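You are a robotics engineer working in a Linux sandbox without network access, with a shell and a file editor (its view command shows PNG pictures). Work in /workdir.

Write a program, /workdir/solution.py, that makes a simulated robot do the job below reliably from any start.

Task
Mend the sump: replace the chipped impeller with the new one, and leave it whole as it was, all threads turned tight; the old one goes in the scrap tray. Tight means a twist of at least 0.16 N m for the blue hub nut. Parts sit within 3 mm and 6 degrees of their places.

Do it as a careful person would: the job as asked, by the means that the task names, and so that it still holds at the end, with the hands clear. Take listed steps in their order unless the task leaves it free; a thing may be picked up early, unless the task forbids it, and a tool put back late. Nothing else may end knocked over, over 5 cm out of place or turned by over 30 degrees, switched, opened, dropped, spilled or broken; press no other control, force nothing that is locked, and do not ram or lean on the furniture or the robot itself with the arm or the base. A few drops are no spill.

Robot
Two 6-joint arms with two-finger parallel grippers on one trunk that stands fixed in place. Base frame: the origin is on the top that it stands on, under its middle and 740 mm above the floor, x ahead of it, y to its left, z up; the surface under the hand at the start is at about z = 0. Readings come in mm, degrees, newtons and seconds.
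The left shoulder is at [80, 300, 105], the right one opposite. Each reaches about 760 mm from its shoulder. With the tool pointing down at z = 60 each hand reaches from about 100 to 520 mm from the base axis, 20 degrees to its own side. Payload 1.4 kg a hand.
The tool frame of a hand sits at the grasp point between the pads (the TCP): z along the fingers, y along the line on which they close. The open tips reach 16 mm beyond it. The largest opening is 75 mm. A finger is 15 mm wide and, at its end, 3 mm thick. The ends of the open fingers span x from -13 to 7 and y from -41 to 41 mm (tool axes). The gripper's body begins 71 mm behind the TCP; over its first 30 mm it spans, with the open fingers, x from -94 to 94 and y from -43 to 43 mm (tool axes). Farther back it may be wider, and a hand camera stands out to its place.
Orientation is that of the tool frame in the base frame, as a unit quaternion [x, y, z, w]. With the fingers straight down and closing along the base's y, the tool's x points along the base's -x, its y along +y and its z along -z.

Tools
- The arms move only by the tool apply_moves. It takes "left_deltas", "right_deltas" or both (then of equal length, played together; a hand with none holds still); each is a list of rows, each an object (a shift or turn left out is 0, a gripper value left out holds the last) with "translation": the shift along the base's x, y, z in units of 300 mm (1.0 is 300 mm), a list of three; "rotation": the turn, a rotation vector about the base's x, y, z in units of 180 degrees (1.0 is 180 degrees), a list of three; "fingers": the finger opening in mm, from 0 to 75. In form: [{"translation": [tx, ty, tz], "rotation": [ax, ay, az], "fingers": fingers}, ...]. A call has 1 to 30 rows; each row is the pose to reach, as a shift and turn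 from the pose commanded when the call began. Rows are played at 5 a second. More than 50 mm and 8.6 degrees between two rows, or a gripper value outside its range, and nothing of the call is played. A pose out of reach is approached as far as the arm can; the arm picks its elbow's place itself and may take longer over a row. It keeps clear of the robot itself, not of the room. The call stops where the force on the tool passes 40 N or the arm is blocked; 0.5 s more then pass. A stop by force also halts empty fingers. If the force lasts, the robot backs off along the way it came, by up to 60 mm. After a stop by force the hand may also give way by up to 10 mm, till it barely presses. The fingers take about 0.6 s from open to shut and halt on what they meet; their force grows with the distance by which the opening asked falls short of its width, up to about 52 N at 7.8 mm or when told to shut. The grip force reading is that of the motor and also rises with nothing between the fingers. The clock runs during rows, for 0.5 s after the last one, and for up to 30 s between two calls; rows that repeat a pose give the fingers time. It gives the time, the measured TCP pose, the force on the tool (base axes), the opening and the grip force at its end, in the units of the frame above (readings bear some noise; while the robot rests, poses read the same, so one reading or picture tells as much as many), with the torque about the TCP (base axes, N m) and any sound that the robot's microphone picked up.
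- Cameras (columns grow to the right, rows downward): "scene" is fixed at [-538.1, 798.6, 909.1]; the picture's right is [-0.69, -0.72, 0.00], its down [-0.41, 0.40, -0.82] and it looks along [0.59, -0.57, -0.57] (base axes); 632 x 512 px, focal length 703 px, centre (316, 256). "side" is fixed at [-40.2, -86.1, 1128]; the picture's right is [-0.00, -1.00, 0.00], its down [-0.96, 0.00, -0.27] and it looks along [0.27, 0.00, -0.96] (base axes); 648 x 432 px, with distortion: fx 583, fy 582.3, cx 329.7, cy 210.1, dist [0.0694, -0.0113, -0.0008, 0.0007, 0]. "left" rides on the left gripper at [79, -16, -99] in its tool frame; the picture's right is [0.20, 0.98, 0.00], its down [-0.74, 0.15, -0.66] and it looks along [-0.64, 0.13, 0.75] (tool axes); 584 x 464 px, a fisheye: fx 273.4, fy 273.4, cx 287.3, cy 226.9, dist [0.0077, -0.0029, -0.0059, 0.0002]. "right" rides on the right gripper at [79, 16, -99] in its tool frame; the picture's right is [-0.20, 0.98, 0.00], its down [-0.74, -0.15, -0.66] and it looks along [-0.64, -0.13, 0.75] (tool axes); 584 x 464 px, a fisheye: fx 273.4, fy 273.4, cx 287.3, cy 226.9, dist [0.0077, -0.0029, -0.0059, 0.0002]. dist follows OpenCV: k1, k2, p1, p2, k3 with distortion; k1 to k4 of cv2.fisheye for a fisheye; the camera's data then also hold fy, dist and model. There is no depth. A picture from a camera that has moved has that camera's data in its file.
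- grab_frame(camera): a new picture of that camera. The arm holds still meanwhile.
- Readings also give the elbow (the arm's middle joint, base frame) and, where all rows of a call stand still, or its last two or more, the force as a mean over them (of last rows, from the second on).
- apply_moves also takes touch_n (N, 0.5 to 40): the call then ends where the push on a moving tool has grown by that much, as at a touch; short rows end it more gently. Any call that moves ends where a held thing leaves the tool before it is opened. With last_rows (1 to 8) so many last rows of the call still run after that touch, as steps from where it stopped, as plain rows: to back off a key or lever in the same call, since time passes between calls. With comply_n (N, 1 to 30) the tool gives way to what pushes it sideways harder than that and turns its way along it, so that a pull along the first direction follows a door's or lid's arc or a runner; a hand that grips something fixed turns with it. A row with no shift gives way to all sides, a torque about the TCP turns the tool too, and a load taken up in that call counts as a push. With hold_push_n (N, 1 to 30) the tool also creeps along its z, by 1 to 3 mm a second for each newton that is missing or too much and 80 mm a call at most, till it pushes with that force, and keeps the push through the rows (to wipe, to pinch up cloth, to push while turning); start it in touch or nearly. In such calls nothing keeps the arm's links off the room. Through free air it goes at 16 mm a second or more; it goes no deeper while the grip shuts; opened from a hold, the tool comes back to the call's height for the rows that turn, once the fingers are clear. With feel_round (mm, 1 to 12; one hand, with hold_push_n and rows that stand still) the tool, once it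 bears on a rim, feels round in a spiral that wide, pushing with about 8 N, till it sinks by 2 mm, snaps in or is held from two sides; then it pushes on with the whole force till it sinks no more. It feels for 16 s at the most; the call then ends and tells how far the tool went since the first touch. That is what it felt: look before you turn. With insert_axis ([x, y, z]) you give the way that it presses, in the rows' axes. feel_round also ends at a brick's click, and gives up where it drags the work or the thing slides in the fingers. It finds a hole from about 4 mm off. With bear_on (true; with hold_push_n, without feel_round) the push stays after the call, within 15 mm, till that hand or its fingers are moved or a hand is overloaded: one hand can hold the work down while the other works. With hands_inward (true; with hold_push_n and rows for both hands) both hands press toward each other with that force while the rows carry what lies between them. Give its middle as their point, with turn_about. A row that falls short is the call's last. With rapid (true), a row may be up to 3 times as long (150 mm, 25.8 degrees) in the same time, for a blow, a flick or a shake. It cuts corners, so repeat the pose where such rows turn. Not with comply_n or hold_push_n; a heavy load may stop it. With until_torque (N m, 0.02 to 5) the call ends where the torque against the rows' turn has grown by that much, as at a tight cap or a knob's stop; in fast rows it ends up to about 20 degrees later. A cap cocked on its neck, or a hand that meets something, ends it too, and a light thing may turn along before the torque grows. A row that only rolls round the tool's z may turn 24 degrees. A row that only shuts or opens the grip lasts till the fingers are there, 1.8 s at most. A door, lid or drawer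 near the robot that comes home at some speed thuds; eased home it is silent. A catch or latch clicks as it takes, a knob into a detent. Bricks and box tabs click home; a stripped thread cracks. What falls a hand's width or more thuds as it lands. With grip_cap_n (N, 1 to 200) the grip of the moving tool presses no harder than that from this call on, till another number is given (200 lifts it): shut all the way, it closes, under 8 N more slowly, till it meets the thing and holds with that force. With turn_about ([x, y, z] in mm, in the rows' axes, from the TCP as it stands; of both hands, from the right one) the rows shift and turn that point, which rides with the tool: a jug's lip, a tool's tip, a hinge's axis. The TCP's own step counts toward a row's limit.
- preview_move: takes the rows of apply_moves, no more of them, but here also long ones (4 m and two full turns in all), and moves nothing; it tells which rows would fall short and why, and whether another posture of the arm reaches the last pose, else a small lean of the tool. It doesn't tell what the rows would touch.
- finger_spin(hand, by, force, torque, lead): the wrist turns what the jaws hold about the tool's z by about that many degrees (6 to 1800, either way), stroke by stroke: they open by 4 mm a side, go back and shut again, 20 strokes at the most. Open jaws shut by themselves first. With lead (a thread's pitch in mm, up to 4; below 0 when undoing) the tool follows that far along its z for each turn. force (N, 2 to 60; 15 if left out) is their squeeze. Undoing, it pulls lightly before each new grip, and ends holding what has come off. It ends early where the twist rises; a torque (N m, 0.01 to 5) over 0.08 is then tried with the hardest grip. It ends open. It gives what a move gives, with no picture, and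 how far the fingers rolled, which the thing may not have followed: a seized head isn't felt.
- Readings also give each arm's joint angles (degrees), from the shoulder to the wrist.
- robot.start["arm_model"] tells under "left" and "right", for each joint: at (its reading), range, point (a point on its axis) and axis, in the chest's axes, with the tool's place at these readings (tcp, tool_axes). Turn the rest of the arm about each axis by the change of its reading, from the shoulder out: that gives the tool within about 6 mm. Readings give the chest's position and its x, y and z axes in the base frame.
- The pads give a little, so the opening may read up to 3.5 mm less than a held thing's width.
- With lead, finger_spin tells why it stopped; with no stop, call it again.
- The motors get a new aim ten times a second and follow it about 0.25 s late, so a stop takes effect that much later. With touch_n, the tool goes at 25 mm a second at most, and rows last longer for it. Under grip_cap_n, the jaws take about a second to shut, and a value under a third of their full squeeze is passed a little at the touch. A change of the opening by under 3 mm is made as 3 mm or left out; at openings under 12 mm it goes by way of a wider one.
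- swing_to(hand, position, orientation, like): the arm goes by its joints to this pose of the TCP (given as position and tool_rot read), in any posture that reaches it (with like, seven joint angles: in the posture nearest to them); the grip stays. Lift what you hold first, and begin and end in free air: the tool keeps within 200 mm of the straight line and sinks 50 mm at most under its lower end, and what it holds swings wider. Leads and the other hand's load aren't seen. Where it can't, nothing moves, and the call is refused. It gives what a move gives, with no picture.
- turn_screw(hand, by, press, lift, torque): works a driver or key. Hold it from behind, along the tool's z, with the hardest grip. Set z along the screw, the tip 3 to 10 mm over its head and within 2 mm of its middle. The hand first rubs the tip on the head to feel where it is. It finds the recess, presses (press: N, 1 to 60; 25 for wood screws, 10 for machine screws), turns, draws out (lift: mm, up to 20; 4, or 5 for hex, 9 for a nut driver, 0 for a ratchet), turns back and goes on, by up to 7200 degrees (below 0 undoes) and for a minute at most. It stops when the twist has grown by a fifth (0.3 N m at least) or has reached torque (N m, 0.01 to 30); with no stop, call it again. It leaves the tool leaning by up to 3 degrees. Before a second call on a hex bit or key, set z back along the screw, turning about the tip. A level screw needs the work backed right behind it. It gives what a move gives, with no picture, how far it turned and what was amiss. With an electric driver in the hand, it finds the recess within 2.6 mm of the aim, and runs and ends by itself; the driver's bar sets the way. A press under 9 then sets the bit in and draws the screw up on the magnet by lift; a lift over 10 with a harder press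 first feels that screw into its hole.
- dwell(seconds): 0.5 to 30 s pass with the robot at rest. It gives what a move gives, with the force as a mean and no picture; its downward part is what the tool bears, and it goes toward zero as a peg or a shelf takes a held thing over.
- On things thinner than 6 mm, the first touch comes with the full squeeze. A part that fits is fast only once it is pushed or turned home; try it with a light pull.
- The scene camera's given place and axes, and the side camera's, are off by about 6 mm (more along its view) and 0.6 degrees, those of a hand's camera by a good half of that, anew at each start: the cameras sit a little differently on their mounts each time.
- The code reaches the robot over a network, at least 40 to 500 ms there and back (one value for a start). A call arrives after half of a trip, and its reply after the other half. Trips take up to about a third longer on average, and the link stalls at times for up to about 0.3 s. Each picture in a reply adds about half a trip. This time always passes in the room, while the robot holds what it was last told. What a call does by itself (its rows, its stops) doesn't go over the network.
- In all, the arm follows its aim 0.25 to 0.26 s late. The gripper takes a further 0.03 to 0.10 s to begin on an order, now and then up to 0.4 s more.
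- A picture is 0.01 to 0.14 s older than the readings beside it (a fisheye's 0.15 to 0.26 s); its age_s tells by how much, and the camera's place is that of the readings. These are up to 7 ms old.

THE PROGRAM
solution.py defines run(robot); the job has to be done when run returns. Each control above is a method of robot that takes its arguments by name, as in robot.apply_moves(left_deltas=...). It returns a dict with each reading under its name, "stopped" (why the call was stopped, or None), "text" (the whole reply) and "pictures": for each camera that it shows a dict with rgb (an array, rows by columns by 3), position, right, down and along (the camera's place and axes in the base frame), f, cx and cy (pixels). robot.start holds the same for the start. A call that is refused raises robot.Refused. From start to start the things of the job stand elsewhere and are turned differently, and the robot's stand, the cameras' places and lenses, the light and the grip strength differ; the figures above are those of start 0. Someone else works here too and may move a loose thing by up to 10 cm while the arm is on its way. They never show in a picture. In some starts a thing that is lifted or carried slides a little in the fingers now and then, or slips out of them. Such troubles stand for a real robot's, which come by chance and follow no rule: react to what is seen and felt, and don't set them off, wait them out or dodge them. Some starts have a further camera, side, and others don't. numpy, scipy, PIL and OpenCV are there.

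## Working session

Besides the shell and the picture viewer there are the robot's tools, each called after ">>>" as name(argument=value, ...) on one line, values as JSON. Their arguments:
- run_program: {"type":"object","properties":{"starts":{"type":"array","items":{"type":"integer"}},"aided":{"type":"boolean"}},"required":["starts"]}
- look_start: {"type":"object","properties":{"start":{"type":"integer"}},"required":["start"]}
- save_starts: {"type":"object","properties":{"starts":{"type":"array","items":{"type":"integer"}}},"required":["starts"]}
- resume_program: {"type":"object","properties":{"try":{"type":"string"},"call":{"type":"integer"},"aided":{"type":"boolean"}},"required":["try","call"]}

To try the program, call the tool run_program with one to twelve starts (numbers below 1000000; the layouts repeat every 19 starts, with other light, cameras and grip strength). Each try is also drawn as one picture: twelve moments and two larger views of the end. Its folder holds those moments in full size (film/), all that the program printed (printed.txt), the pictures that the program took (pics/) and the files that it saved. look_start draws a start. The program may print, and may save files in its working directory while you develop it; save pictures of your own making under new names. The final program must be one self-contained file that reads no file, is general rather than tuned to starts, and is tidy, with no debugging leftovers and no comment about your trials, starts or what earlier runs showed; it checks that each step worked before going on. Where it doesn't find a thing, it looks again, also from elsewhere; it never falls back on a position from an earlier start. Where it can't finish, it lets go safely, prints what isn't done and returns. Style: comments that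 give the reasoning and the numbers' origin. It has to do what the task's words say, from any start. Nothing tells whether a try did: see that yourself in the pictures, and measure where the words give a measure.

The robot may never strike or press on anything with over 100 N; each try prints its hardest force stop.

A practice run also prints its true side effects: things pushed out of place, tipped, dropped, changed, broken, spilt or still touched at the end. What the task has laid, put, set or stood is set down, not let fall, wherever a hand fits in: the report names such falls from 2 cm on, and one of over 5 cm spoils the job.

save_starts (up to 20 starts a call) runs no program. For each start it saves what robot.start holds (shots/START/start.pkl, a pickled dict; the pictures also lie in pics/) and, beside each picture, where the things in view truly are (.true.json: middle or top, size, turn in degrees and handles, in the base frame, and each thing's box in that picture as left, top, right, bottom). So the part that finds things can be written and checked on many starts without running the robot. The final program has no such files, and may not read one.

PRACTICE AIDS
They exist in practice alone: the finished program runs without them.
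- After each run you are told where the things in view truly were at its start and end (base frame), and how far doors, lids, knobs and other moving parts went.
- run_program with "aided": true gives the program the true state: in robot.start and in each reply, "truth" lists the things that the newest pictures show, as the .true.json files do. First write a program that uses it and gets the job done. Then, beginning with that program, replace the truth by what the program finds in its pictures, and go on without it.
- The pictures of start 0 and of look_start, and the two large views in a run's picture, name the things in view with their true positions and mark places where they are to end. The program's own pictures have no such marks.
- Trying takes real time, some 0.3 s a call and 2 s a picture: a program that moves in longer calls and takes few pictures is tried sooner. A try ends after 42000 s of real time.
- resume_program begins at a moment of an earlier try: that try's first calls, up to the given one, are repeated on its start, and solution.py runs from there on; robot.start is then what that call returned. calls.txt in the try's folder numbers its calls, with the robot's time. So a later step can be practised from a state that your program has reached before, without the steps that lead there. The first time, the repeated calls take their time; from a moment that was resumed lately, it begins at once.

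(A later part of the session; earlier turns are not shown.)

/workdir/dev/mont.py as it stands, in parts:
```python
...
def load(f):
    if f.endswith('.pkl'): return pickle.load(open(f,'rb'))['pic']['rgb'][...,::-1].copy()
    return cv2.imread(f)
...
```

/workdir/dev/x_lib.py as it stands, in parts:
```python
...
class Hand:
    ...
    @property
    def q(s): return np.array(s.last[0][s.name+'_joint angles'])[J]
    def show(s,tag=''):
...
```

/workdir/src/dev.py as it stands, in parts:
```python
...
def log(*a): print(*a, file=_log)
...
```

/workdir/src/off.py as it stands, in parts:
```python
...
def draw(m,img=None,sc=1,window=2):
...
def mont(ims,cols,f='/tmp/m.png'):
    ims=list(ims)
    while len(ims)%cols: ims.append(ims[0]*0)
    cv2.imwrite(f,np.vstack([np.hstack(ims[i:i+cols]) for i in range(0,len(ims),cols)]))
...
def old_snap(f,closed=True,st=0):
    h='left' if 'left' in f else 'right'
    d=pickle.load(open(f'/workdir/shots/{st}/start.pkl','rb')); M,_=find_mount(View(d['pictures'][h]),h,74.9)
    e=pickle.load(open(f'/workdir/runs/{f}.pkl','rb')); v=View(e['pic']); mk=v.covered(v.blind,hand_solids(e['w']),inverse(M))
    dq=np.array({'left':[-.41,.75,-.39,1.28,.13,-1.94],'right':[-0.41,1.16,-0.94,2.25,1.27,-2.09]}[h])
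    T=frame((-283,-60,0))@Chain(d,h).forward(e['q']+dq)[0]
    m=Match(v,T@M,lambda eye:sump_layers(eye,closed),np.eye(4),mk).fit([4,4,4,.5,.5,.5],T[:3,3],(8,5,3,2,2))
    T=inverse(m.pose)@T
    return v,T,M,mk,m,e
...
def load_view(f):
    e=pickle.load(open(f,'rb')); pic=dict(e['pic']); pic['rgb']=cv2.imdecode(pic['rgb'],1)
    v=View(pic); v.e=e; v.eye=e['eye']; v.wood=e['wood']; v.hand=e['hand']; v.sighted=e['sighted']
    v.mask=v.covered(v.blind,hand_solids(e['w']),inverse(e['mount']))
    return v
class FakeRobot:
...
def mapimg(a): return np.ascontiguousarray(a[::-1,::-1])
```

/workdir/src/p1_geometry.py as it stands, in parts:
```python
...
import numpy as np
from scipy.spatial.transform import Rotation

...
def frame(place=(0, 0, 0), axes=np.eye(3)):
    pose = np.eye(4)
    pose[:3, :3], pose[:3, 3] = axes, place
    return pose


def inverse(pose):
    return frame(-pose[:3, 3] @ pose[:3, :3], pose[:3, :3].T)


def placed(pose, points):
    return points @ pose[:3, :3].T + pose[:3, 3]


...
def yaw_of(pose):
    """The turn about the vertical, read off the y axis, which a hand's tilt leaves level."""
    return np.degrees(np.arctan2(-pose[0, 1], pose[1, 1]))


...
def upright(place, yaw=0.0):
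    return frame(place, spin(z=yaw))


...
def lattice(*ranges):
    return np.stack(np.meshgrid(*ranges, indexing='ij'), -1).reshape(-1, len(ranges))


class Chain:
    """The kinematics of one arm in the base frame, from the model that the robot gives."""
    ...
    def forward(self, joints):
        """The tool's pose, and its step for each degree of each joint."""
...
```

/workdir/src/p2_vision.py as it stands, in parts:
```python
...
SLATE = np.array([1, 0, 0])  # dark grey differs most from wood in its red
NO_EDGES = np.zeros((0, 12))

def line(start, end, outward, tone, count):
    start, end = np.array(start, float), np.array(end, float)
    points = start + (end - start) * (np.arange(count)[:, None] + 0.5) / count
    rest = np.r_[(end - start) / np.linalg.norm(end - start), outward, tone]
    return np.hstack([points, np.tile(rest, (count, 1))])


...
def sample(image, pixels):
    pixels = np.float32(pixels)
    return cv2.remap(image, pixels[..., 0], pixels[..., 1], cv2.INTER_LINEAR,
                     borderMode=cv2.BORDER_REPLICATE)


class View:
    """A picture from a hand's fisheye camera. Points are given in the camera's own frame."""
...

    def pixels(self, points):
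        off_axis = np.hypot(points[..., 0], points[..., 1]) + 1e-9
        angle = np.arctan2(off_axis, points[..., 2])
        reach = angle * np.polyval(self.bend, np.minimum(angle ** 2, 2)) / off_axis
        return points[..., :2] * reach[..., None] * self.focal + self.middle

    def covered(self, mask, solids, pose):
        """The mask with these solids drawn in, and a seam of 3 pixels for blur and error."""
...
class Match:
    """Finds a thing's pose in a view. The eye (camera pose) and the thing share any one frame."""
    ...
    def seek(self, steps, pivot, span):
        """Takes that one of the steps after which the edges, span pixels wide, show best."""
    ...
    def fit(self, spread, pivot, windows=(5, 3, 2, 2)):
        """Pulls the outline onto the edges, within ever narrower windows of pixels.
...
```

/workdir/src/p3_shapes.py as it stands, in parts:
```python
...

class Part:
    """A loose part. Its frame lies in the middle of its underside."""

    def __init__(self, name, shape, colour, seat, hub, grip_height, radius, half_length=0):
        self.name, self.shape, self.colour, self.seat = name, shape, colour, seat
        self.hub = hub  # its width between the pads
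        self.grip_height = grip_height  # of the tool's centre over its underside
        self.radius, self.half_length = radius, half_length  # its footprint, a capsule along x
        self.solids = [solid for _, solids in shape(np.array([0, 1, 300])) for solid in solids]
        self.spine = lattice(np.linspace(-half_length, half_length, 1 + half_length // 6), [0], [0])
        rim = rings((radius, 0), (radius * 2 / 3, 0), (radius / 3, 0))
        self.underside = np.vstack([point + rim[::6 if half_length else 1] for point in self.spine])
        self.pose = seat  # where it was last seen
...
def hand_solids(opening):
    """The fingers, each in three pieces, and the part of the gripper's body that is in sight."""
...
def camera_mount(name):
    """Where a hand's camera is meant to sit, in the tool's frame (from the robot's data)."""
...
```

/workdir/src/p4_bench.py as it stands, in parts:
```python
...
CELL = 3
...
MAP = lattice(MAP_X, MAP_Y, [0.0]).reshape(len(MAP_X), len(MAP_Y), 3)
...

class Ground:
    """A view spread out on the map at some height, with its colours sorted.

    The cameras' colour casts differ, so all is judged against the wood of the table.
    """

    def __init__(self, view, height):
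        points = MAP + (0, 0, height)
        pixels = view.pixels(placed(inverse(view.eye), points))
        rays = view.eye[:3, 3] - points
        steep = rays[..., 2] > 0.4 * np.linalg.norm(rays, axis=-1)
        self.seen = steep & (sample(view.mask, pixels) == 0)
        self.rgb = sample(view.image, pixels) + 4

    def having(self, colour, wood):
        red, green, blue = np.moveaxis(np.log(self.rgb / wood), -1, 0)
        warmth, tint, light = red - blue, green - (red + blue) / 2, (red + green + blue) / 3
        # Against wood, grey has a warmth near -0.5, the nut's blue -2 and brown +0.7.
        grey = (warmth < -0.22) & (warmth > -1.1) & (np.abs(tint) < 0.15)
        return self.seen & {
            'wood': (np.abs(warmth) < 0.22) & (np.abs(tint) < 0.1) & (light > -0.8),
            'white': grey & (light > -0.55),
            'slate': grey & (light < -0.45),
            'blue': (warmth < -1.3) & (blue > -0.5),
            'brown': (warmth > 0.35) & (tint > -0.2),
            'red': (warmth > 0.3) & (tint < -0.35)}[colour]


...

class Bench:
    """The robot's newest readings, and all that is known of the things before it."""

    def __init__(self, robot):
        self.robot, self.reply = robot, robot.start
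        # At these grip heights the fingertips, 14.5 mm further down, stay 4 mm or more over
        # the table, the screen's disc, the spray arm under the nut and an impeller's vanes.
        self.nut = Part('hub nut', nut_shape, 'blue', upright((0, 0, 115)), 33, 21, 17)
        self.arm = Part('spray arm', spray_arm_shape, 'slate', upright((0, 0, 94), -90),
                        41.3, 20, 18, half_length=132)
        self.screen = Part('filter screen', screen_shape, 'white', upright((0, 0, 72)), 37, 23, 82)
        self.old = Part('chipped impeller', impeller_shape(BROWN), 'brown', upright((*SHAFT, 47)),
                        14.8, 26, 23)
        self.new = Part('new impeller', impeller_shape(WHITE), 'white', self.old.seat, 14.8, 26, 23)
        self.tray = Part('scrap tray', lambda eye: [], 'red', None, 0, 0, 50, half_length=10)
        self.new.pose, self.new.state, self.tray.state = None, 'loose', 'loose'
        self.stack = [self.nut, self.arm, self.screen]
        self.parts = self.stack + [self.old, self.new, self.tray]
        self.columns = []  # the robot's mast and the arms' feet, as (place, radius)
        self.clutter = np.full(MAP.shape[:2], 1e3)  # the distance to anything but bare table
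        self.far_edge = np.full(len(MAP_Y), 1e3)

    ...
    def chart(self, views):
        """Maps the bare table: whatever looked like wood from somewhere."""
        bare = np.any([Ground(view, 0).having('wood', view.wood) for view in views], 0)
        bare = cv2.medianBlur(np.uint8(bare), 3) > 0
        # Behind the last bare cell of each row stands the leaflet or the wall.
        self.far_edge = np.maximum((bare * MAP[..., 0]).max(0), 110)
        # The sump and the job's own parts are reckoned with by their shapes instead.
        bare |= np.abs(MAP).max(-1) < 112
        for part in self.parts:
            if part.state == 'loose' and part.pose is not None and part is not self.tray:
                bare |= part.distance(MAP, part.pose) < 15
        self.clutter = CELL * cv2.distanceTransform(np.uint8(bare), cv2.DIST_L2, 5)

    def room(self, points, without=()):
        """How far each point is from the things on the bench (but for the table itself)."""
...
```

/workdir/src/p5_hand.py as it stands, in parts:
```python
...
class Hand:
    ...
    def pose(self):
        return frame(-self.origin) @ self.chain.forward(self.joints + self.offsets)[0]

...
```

View /tmp/m.png

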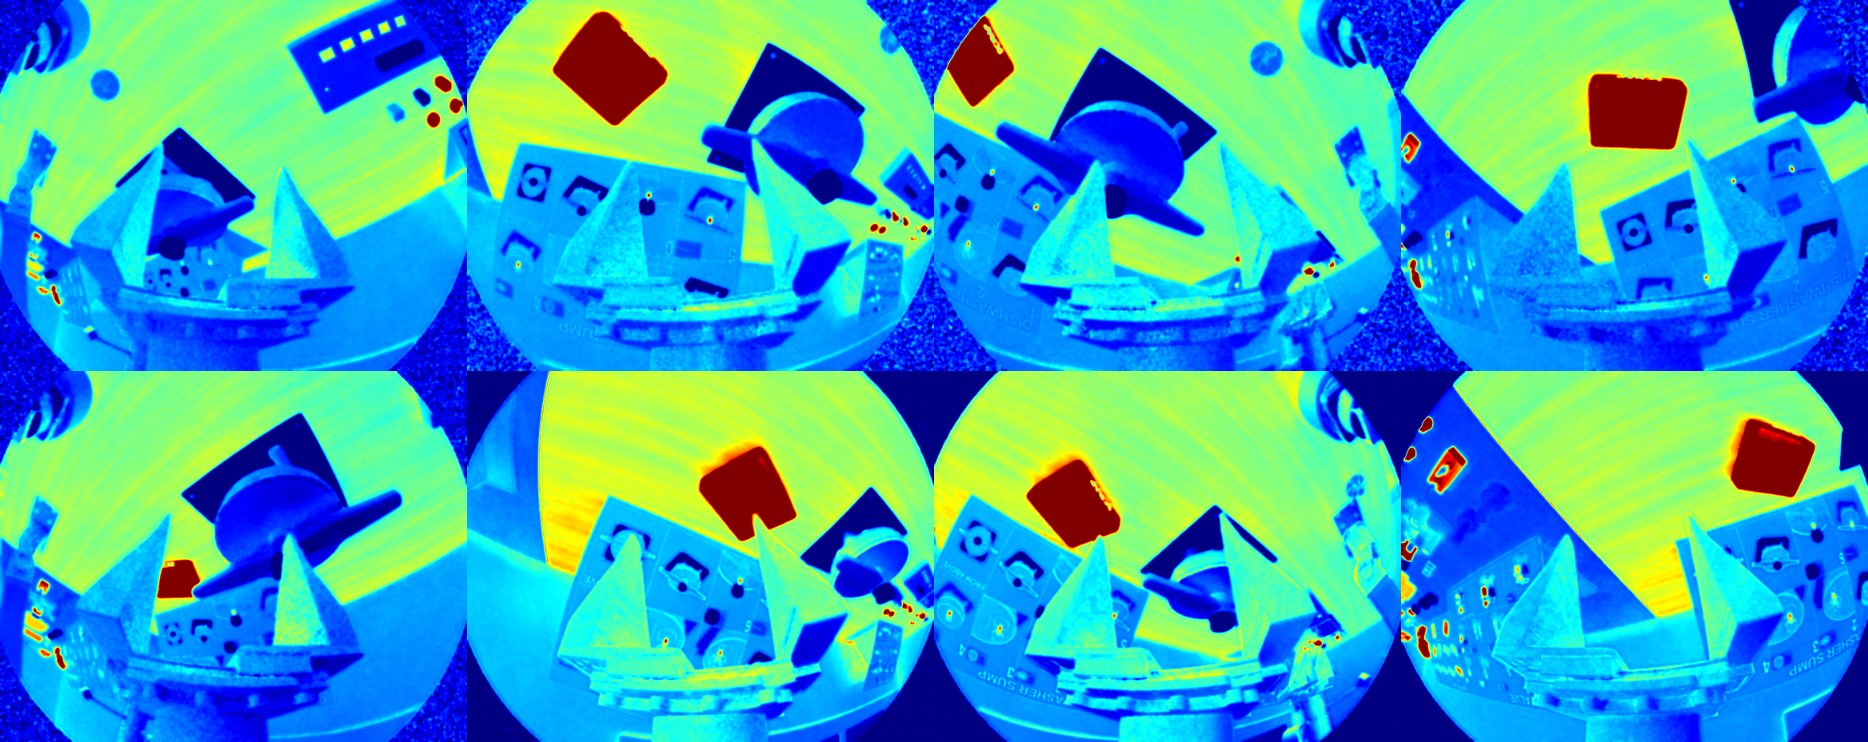

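```bash
cd /workdir; cat > /tmp/a.py <<'E'
exec(open('/workdir/src/off.py').read())
ims=[]
for st in range(19):
  s=FakeRobot(st).start
  for h in ('left','right'):
    v=View(s['pictures'][h]); M=camera_mount(h)
    v.mask=v.covered(v.blind,hand_solids(75),inverse(M))
    q=np.array(s[h+'_joint angles'])[Chain.MOVING]; v.eye=frame((-283,0,0))@Chain(s,h).forward(q)[0]@M
    zone=(MAP[...,0]>-230)&(MAP[...,0]<110)
    g=Ground(v,0); c=g.rgb[g.seen&zone]; w=np.median(c,0)
    r,gr,b=np.moveaxis(np.log((cv2.GaussianBlur(v.image,(0,0),1)+4)/w),-1,0)
    im=cv2.resize(cv2.applyColorMap(np.uint8(np.clip(128+(r-b)*256,0,255)),2),None,fx=.4,fy=.4,interpolation=cv2.INTER_AREA)
    cv2.putText(im,f'{st} {w.astype(int)}',(3,178),0,.45,(255,255,255),1); ims.append(im)
mont(ims,8)
E
python3 /tmp/a.py
```

```text
(no output)
```

View /tmp/m.png

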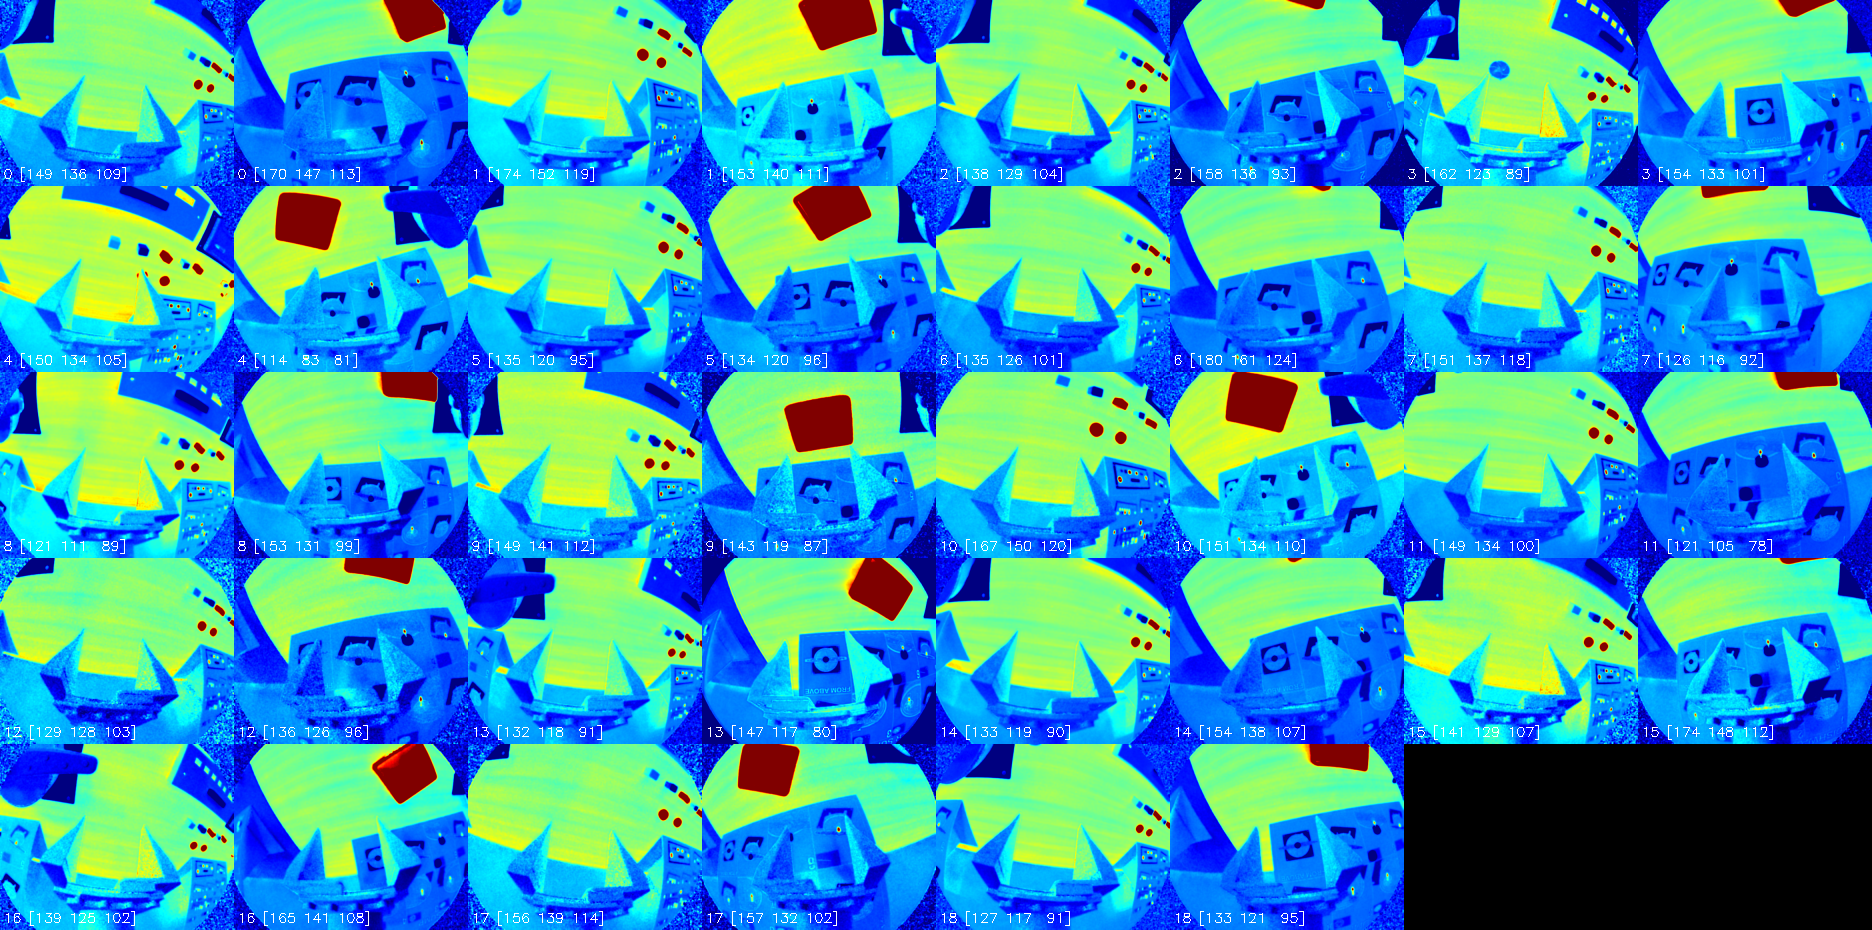

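```bash
cd /workdir; grep -rh -i "short\|preview" runs/0*/log.txt | cut -c1-300 | sort | uniq -c | sort -rn | head -12; python3 - <<'E'
import re
p='/workdir/src/p2_vision.py'; s=open(p).read()
s=s.replace('''    def pixels(self, points):
        off_axis''','''    def compare_with(self, wood):
        """Gives each pixel's warmth, tint and light, as logarithms, against the table's wood.

        The cameras' colour casts differ, so colours mean something only beside the wood's. Its
        own warmth drifts by 0.1 with the light's sheen, so that is taken from the wood nearby.
        """
        red, green, blue = np.moveaxis(np.log((self.image + 4) / np.float32(wood)), -1, 0)
        warmth, tint, light = (cv2.GaussianBlur(shade, (0, 0), 1) for shade in (
            red - blue, green - (red + blue) / 2, (red + green + blue) / 3))
        plain = (self.mask == 0) & (np.abs(tint) < 0.08) & (light > -0.7)
        drift = 0
        for _ in range(3):
            wooden = np.float32(plain & (warmth - drift > -0.07) & (warmth - drift < 0.2))
            total, share = (cv2.blur(cv2.blur(layer, (99, 99)), (99, 99))
                            for layer in (wooden * warmth, wooden))
            drift = total / (share + 0.01)
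        self.shades = np.dstack([warmth - drift, tint, light])

    def pixels(self, points):
        off_axis''')
open(p,'w').write(s)
p='/workdir/src/p4_bench.py'; s=open(p).read()
a=s.index('class Ground:'); b=s.index('class Bench:')
s=s[:a]+'''def spread_out(view, height):
    """The pixels that show the map's cells at some height, and which cells are in good sight."""
    points = MAP + (0, 0, height)
    pixels = view.pixels(placed(inverse(view.eye), points))
    rays = view.eye[:3, 3] - points
    steep = rays[..., 2] > 0.4 * np.linalg.norm(rays, axis=-1)
    return pixels, steep & (sample(view.mask, pixels) == 0)


def wood_in(views):
    """The table's colour: the median of all that lies about the sump, which is mostly bare."""
    about = np.abs(MAP - (-60, 0, 0)) < (170, 280, 1)
    about = about.all(-1) & (np.abs(MAP).max(-1) > 120)
    spreads = [(view.image, *spread_out(view, 0)) for view in views]
    return np.median(np.vstack([sample(image, pixels)[seen & about]
                                for image, pixels, seen in spreads]), 0) + 4


def cells_of(colour, view, height):
    """The cells that have a colour in a view, and those that it shows at all."""
    pixels, seen = spread_out(view, height)
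    warmth, tint, light = np.moveaxis(sample(view.shades, pixels), -1, 0)
    # White has a warmth of -0.22, the greys -0.4, the nut's blue -2 and brown +0.7.
    grey = (warmth < -0.11) & (warmth > -1.1) & (np.abs(tint) < 0.15)
    return seen & {'wood': (warmth > -0.11) & (warmth < 0.2) & (np.abs(tint) < 0.1) & (light > -0.8),
                   'white': grey & (light > -0.6),
                   'slate': grey & (light < -0.3),
                   'blue': (warmth < -1.3) & (light - warmth / 2 > -0.4),
                   'brown': (warmth > 0.35) & (tint > -0.2),
                   'red': (warmth > 0.3) & (tint < -0.35)}[colour], seen


def spot_in(views, thing, height=0, near=None, within=1e3):
    """The pose in which a thing's footprint, bordered by other colours, shows best; or None."""
    best, found = 0.55, None
    span = np.arange(-1, 1.001, 1 / int((thing.half_length + thing.radius + 24) / CELL))
    patch = lattice(span, span, [0]).reshape(len(span), len(span), 3) / (span[1] - span[0]) * CELL
    allowed = True if near is None else np.linalg.norm((MAP - near)[..., :2], axis=-1) < within
    for view in views:
        layers = np.float32(cells_of(thing.colour, view, height + 8))
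        for yaw in range(0, 180, 5) if thing.half_length else [0]:
            distance = thing.distance(patch, upright((0, 0, 0), yaw))
            (inside, inside_seen), (border, border_seen) = (
                [cv2.filter2D(layer, -1, np.float32(zone / zone.sum()), borderType=0)
                 for layer in layers] for zone in (distance < -2, (distance > 6) & (distance < 20)))
            # What is out of sight counts half against the thing.
            merit = inside + 0.5 * (1 - inside_seen) - border / (border_seen + 0.01)
            merit *= allowed & (inside_seen > 0.6) & (border_seen > 0.4)
            if merit.max() > best:
                # The best cells form a plateau; its middle is the place.
                peak = MAP.reshape(-1, 3)[merit.argmax()]
                top = (merit > merit.max() - 0.03) & (np.linalg.norm(MAP - peak, axis=-1) < 25)
                best, found = merit.max(), upright(MAP[top].mean(0) + (0, 0, height), yaw)
    return found


'''+s[b:]
s=s.replace("None, 0, 0, 50, half_length=10)","None, 0, 0, 58)")
s=s.replace('''        bare = np.any([Ground(view, 0).having('wood', view.wood) for view in views], 0)
        bare = cv2.medianBlur(np.uint8(bare), 3) > 0
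''','''        bare = np.uint8(np.any([cells_of('wood', view, 0)[0] for view in views], 0))
        bare = cv2.morphologyEx(cv2.medianBlur(bare, 3), cv2.MORPH_OPEN, np.ones((5, 5)))
        _, patches, sizes, _ = cv2.connectedComponentsWithStats(bare)
        bare = (bare > 0) & (sizes[patches, cv2.CC_STAT_AREA] > 2000)  # not flecks in a print
''')
open(p,'w').write(s)
E
cat > /tmp/a.py <<'E'
exec(open('/workdir/src/off.py').read())
ims=[]
for st in (4,13):
  vs=[load_view(f) for f in sorted(glob.glob(f'/workdir/runs/022_start{st}/look_*.pkl'))]
  t=time.process_time()
  for h in ('left','right'):
    wood=wood_in([v for v in vs if v.hand==h])
    for v in vs:
        if v.hand==h: v.compare_with(wood)
  b=Bench(FakeRobot(st));print(time.process_time()-t)
  b.new.pose=spot_in(vs,b.new); print(time.process_time()-t)
  b.tray.pose=spot_in(vs,b.tray); print(time.process_time()-t)
  print(b.new.pose[:3,3],b.tray.pose[:3,3],yaw_of(b.tray.pose))
  b.chart(vs)
  cnt=np.sum([cells_of('wood',v,0)[0] for v in vs],0); seen=np.sum([cells_of('wood',v,0)[1] for v in vs],0)
  ims+=[mapimg(np.uint8(np.dstack([(cnt>0)*255,cnt*255/np.maximum(seen,1),(seen>0)*128]))), mapimg(cv2.applyColorMap(np.uint8(np.clip(b.room(MAP)*2,0,255)),2))]
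  for k in (1,6):
    ims.append(mapimg(np.uint8(np.dstack([cells_of(c,vs[k],8)[0]*255 for c in ('white','wood','slate')]))))
mont([cv2.resize(i,None,fx=1.4,fy=1.4) for i in ims],4)
E
python3 /tmp/a.py
```

```text
      1 go t 424.1 P [249.9 139.9 144.1] z [-0.32   0.443 -0.837] yaw 94.9 F [-4.3, -6.3, -6.2] T [0.37, -0.22, -0.01] w 30.4 0.0 q [ 59.1  50.6  28.   84.7  58.5 -25.6] None ['right hand out of reach, approached as far as the arm can: row 12 (row 12: joint 4 at its end (1 is at the shoulder); short by 1.0 
      1 go t 347.4 P [218.5 252.1  34.9] z [ 0.097 -0.095 -0.991] yaw -47.1 F [0.2, 1.0, 0.4] T [0.0, 0.03, 0.02] w 36.7 25.1 q [ 20.9 -19.8 140.6  50.4  86.7 -24.5] None ["left hand out of reach, approached as far as the arm can: row 3 (row 3: the arm would meet the robot's body; short by 3.0 mm and 0.0 de
      1 97 154 0 0 left hand would fall short: row 3 (row 3: the arm would meet the robot's body; short by 18.0 mm and 0.0 degrees; no clear posture reaches the last pose from here; it does with the tool turned by [7.0, 13.0, 0.0] degrees about the base axes)
      1 96 71 -90 0 left hand would fall short: row 3 (row 3: the arm would meet the robot's body; short by 31.0 mm and 0.0 degrees; no clear posture reaches the last pose from here; it does with the tool turned by [-12.0, 8.0, 0.0] degrees about the base axes)
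      1 96 71 -45 0 left hand would fall short: row 3 (row 3: the arm would meet the robot's body; short by 36.0 mm and 0.0 degrees; no clear posture reaches the last pose from here; it does with the tool turned by [-12.0, 8.0, 0.0] degrees about the base axes)
      1 83 150 0 0 left hand would fall short: row 3 (row 3: the arm would meet the robot's body; short by 15.0 mm and 0.0 degrees; no clear posture reaches the last pose from here; it does with the tool turned by [9.0, 12.0, 0.0] degrees about the base axes)
      1 28 124 0 0 left hand would fall short: row 3 (row 3: the arm would meet the robot's body; short by 36.0 mm and 0.0 degrees; no clear posture reaches the last pose from here; it does with the tool turned by [-12.0, -9.0, 0.0] degrees about the base axes)
      1 28 124 -90 0 left hand would fall short: row 2, 3 (row 2: joint 6 at its end (1 is at the shoulder); short by 109.0 mm and 110.0 degrees; another posture of the arm reaches the last pose)
      1 28 124 -45 0 left hand would fall short: row 2, 3 (row 2: the arm would meet the robot's body; short by 5.0 mm and 3.0 degrees; no clear posture reaches the last pose from here; it does with the tool turned by [-2.0, -15.0, 0.0] degrees about the base axes)
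      1 21 173 90 0 left hand would fall short: row 3 (row 3: the arm would meet the robot's body; short by 13.0 mm and 0.0 degrees; no clear posture reaches the last pose from here; it does with the tool turned by [13.0, 7.0, 0.0] degrees about the base axes)
      1 21 173 0 0 left hand would fall short: row 3 (row 3: the arm would meet the robot's body; short by 45.0 mm and 0.0 degrees; no clear posture reaches the last pose from here; it does with the tool turned by [7.0, -13.0, 0.0] degrees about the base axes)
      1 21 173 -90 0 left hand would fall short: row 2, 3 (row 2: joint 6 at its end (1 is at the shoulder); short by 107.0 mm and 101.0 degrees; no clear posture reaches the last pose from here; it does with the tool turned by [14.0, -4.0, 0.0] degrees about the base axes)
0.237404244
0.5074195020000001
0.8376266059999999
[-227.4   66.     0. ] [  16.5 -256.5    0. ] -0.0
0.19877076299999996
0.45980260400000006
0.7830467140000001
[-312.    62.4    0. ] [  41.4 -279.4    0. ] -0.0
```

View /tmp/m.png

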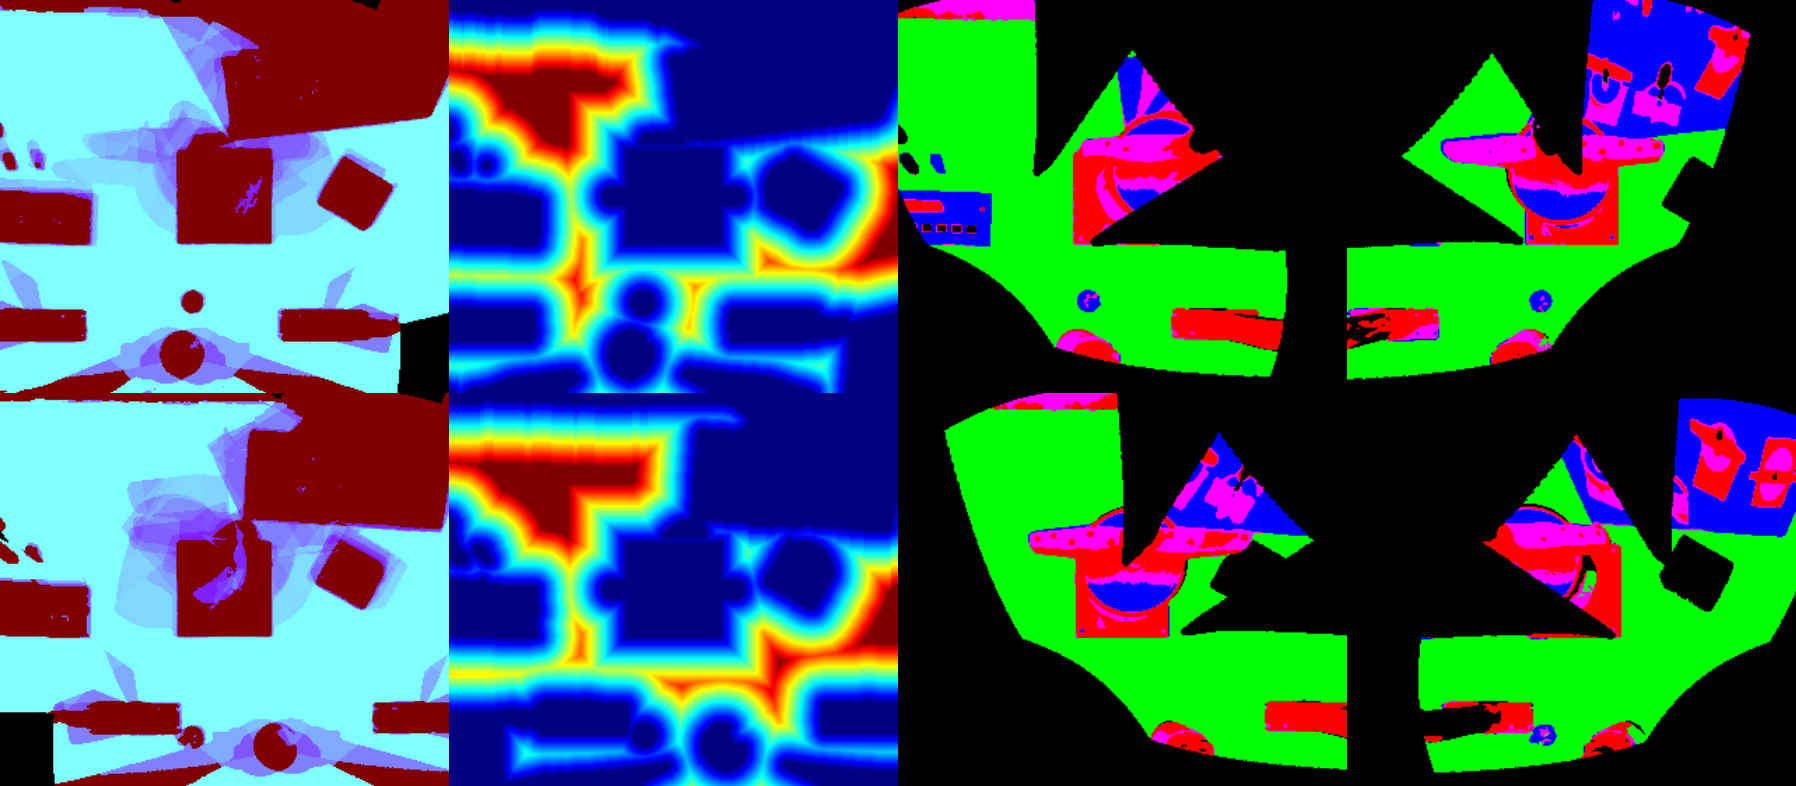

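```bash
cd /workdir/src; python3 - <<'E'
p='/workdir/src/p3_shapes.py'; s=open(p).read()
s=s.replace('''class Part:
    """A loose part. Its frame lies in the middle of its underside."""

    def __init__(self, name, shape, colour, seat, hub, grip_height, radius, half_length=0):
''','''def tray_shape(eye):
    edges = []
    for out, reach, half in ((1, 0, 0), 60, 38), ((0, 1, 0), 50, 48):
        for out in np.array(out), -np.array(out):
            middle = reach * out + (0, 0, 0 if eye @ out > reach else 25)
            along = half * np.cross(out, (0, 0, 1))
            edges.append(line(middle - along, middle + along, out, RED, 16))
    return [(np.vstack(edges), [])]


class Part:
    """A loose part. Its frame lies in the middle of its underside."""

    def __init__(self, name, shape, colour, seat, hub, grip_height, radius, half_length=0):
''')
open(p,'w').write(s)
p='/workdir/src/p2_vision.py'; s=open(p).read()
s=s.replace('''NO_EDGES =''','''RED = np.array([0, 1, 0])  # and red in its green
NO_EDGES =''',1)
open(p,'w').write(s)
p='/workdir/src/p4_bench.py'; s=open(p).read()
s=s.replace("Part('scrap tray', lambda eye: [], 'red', None, 0, 0, 58)","Part('scrap tray', tray_shape, 'red', None, 0, 0, 58)")
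s=s.replace('''        self.far_edge = np.maximum((bare * MAP[..., 0]).max(0), 110)
''','''        self.far_edge = minimum_filter1d(np.maximum((bare * MAP[..., 0]).max(0), 110), 21)
''')
open(p,'w').write(s)
p='/workdir/src/p1_geometry.py'; s=open(p).read()
s=s.replace('from scipy.spatial','from scipy.ndimage import minimum_filter1d\nfrom scipy.spatial')
open(p,'w').write(s)
E
cat > /tmp/a.py <<'E'
exec(open('/workdir/src/off.py').read())
ims=[]
for st in (4,13):
  vs=[load_view(f) for f in sorted(glob.glob(f'/workdir/runs/022_start{st}/look_*.pkl'))]
  for h in ('left','right'):
    wood=wood_in([v for v in vs if v.hand==h])
    for v in vs:
        if v.hand==h: v.compare_with(wood)
  b=Bench(FakeRobot(st))
  for part in (b.tray,b.new):
   for k,v in enumerate(vs):
    g=spot_in([v],part)
    if g is None: continue
    t=time.process_time()
    ways=np.arange(-24,25,3)
    ms=[Match(v,v.eye,part.shape,g@upright((0,0,0),y),v.mask).seek(lattice(ways,ways),g[:3,3],3) for y in (range(0,180,10) if part is b.tray else [0])]
    ms=[m.fit([5,5,2,.5,.5,10 if part is b.tray else .01],m.pose[:3,3],(8,5,3,2)) for m in ms]
    m=max(ms,key=lambda m:m.count)
    print(st,part.name,k,g[:3,3],m.pose[:3,3],round(yaw_of(m.pose)),round(m.share,2),m.count,round(time.process_time()-t,2))
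    c=v.pixels(placed(inverse(v.eye),m.pose[:3,3])); sc=2 if part is b.tray else 6
    ims.append(cv2.getRectSubPix(draw(m,sc=sc),(300,300),tuple(c*sc)))
mont(ims,6)
E
python3 /tmp/a.py; python3 - <<'E'
import pickle
for st in range(19):
    s=pickle.load(open(f'/workdir/shots/{st}/start.pkl','rb')); print(st,s['left_position'],s['right_position'])
E
```

```text
4 scrap tray 5 [   3.  -276.5    0. ] [  -1.17 -272.31   -1.28] 59 0.78 50 0.1
4 scrap tray 6 [  16.5 -256.5    0. ] [   1.36 -274.87   -4.85] 59 1.0 33 0.08
4 scrap tray 7 [  18.  -271.5    0. ] [  18.5  -270.54  -13.3 ] 150 0.77 48 0.1
4 scrap tray 9 [   4.26 -274.89    0.  ] [  -1.88 -273.18   -0.84] 59 0.84 54 0.11
4 new impeller 0 [ -12.27 -195.55    0.  ] [ -13.68 -233.56    6.54] 0 0.37 14 0.01
4 new impeller 1 [-223.91   73.36    0.  ] [-224.34   73.44    7.36] 0 0.93 39 0.01
4 new impeller 2 [-227.57   72.86    0.  ] [-226.84   68.84    3.16] 0 0.81 29 0.01
4 new impeller 3 [119.   46.5   0. ] [128.67  42.26   1.28] 0 0.46 18 0.01
4 new impeller 4 [265.5  13.5   0. ] [273.99  -1.63   0.33] 0 0.79 19 0.01
4 new impeller 5 [ 267.  -292.5    0. ] [ 278.46 -293.35    1.19] 0 0.7 21 0.01
4 new impeller 6 [-224.4   66.     0. ] [-224.15   64.79    9.12] 0 0.83 38 0.01
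4 new impeller 7 [-227.4   66.     0. ] [-227.17   66.63    6.24] 0 0.93 41 0.01
4 new impeller 8 [106.5 267.    0. ] [116.88 238.45   0.16] 0 0.25 10 0.01
4 new impeller 9 [-6.5  2.5  0. ] [ 3.23 -3.91  0.89] 0 0.62 25 0.01
13 scrap tray 1 [  39.1 -267.8    0. ] [  40.86 -272.38  -12.22] 147 0.92 36 0.08
13 scrap tray 2 [  37.68 -279.48    0.  ] [  34.41 -275.71   -5.69] 60 1.0 43 0.08
13 scrap tray 3 [  41.4 -279.4    0. ] [  27.9  -271.35   -3.21] 60 1.0 48 0.09
13 scrap tray 5 [  25.5 -276.     0. ] [  30.31 -265.48   -5.78] 61 0.95 53 0.09
13 scrap tray 6 [  34.88 -272.75    0.  ] [  31.56 -267.35   -5.92] 61 1.0 57 0.09
13 scrap tray 7 [  46.88 -277.12    0.  ] [  31.92 -270.71   -1.41] 61 0.98 55 0.1
13 scrap tray 8 [  27.16 -285.      0.  ] [  30.97 -267.49   -4.66] 61 0.98 53 0.1
13 scrap tray 9 [  28.12 -276.75    0.  ] [  32.2 -268.1   -8.9] 60 1.0 64 0.1
13 new impeller 0 [  55.5 -321.     0. ] [  57.38 -298.84    0.66] 0 0.31 12 0.01
13 new impeller 1 [-322.5  -82.5    0. ] [-317.08  -92.63    0.08] 0 0.32 10 0.01
13 new impeller 2 [-312.    62.4    0. ] [-314.76   63.38    9.56] 0 1.0 17 0.0
13 new impeller 3 [130.5 168.    0. ] [137.87 147.87   0.89] 0 0.32 13 0.01
13 new impeller 4 [93.43 94.71  0.  ] [102.07  90.41   0.42] 0 0.4 16 0.01
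13 new impeller 5 [55.5 19.5  0. ] [54.91 24.79  1.41] 0 0.7 28 0.01
13 new impeller 6 [ 276.6 -448.8    0. ] [ 287.74 -452.3     1.62] 0 0.58 22 0.01
13 new impeller 7 [-316.5   64.5    0. ] [-308.19   48.81    0.03] 0 0.38 15 0.01
13 new impeller 8 [ 289. -443.    0.] [ 293.81 -444.76    4.82] 0 0.47 18 0.01
0 [397.0, 296.5, 116.9] [397.4, -296.9, 122.0]
1 [397.1, 296.8, 125.4] [304.2, -297.0, 126.0]
2 [398.7, 296.8, 115.7] [397.4, -296.5, 121.5]
3 [396.1, 296.6, 117.3] [397.0, -296.0, 122.4]
4 [397.0, 296.6, 117.0] [397.1, -296.8, 121.6]
5 [396.9, 297.1, 119.3] [306.7, -296.8, 126.8]
6 [397.2, 296.8, 114.6] [398.0, -296.8, 121.3]
7 [397.1, 296.3, 124.4] [386.8, -221.4, 128.4]
8 [396.1, 296.5, 117.4] [396.8, -296.6, 121.8]
9 [396.5, 297.2, 114.5] [397.9, -296.1, 121.3]
10 [397.4, 296.5, 107.4] [304.3, -296.7, 125.5]
11 [396.0, 297.1, 116.9] [395.5, -296.6, 122.4]
12 [396.0, 297.0, 117.3] [396.5, -296.8, 122.3]
13 [395.1, 296.8, 117.8] [395.0, -297.2, 122.8]
14 [397.9, 296.2, 116.0] [396.3, -296.5, 122.1]
15 [398.0, 296.4, 115.0] [396.6, -296.9, 127.1]
16 [396.6, 296.5, 117.4] [395.6, -296.2, 122.6]
17 [396.7, 296.4, 120.3] [387.8, -220.4, 125.1]
18 [394.9, 296.9, 120.9] [396.2, -296.5, 123.7]
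```

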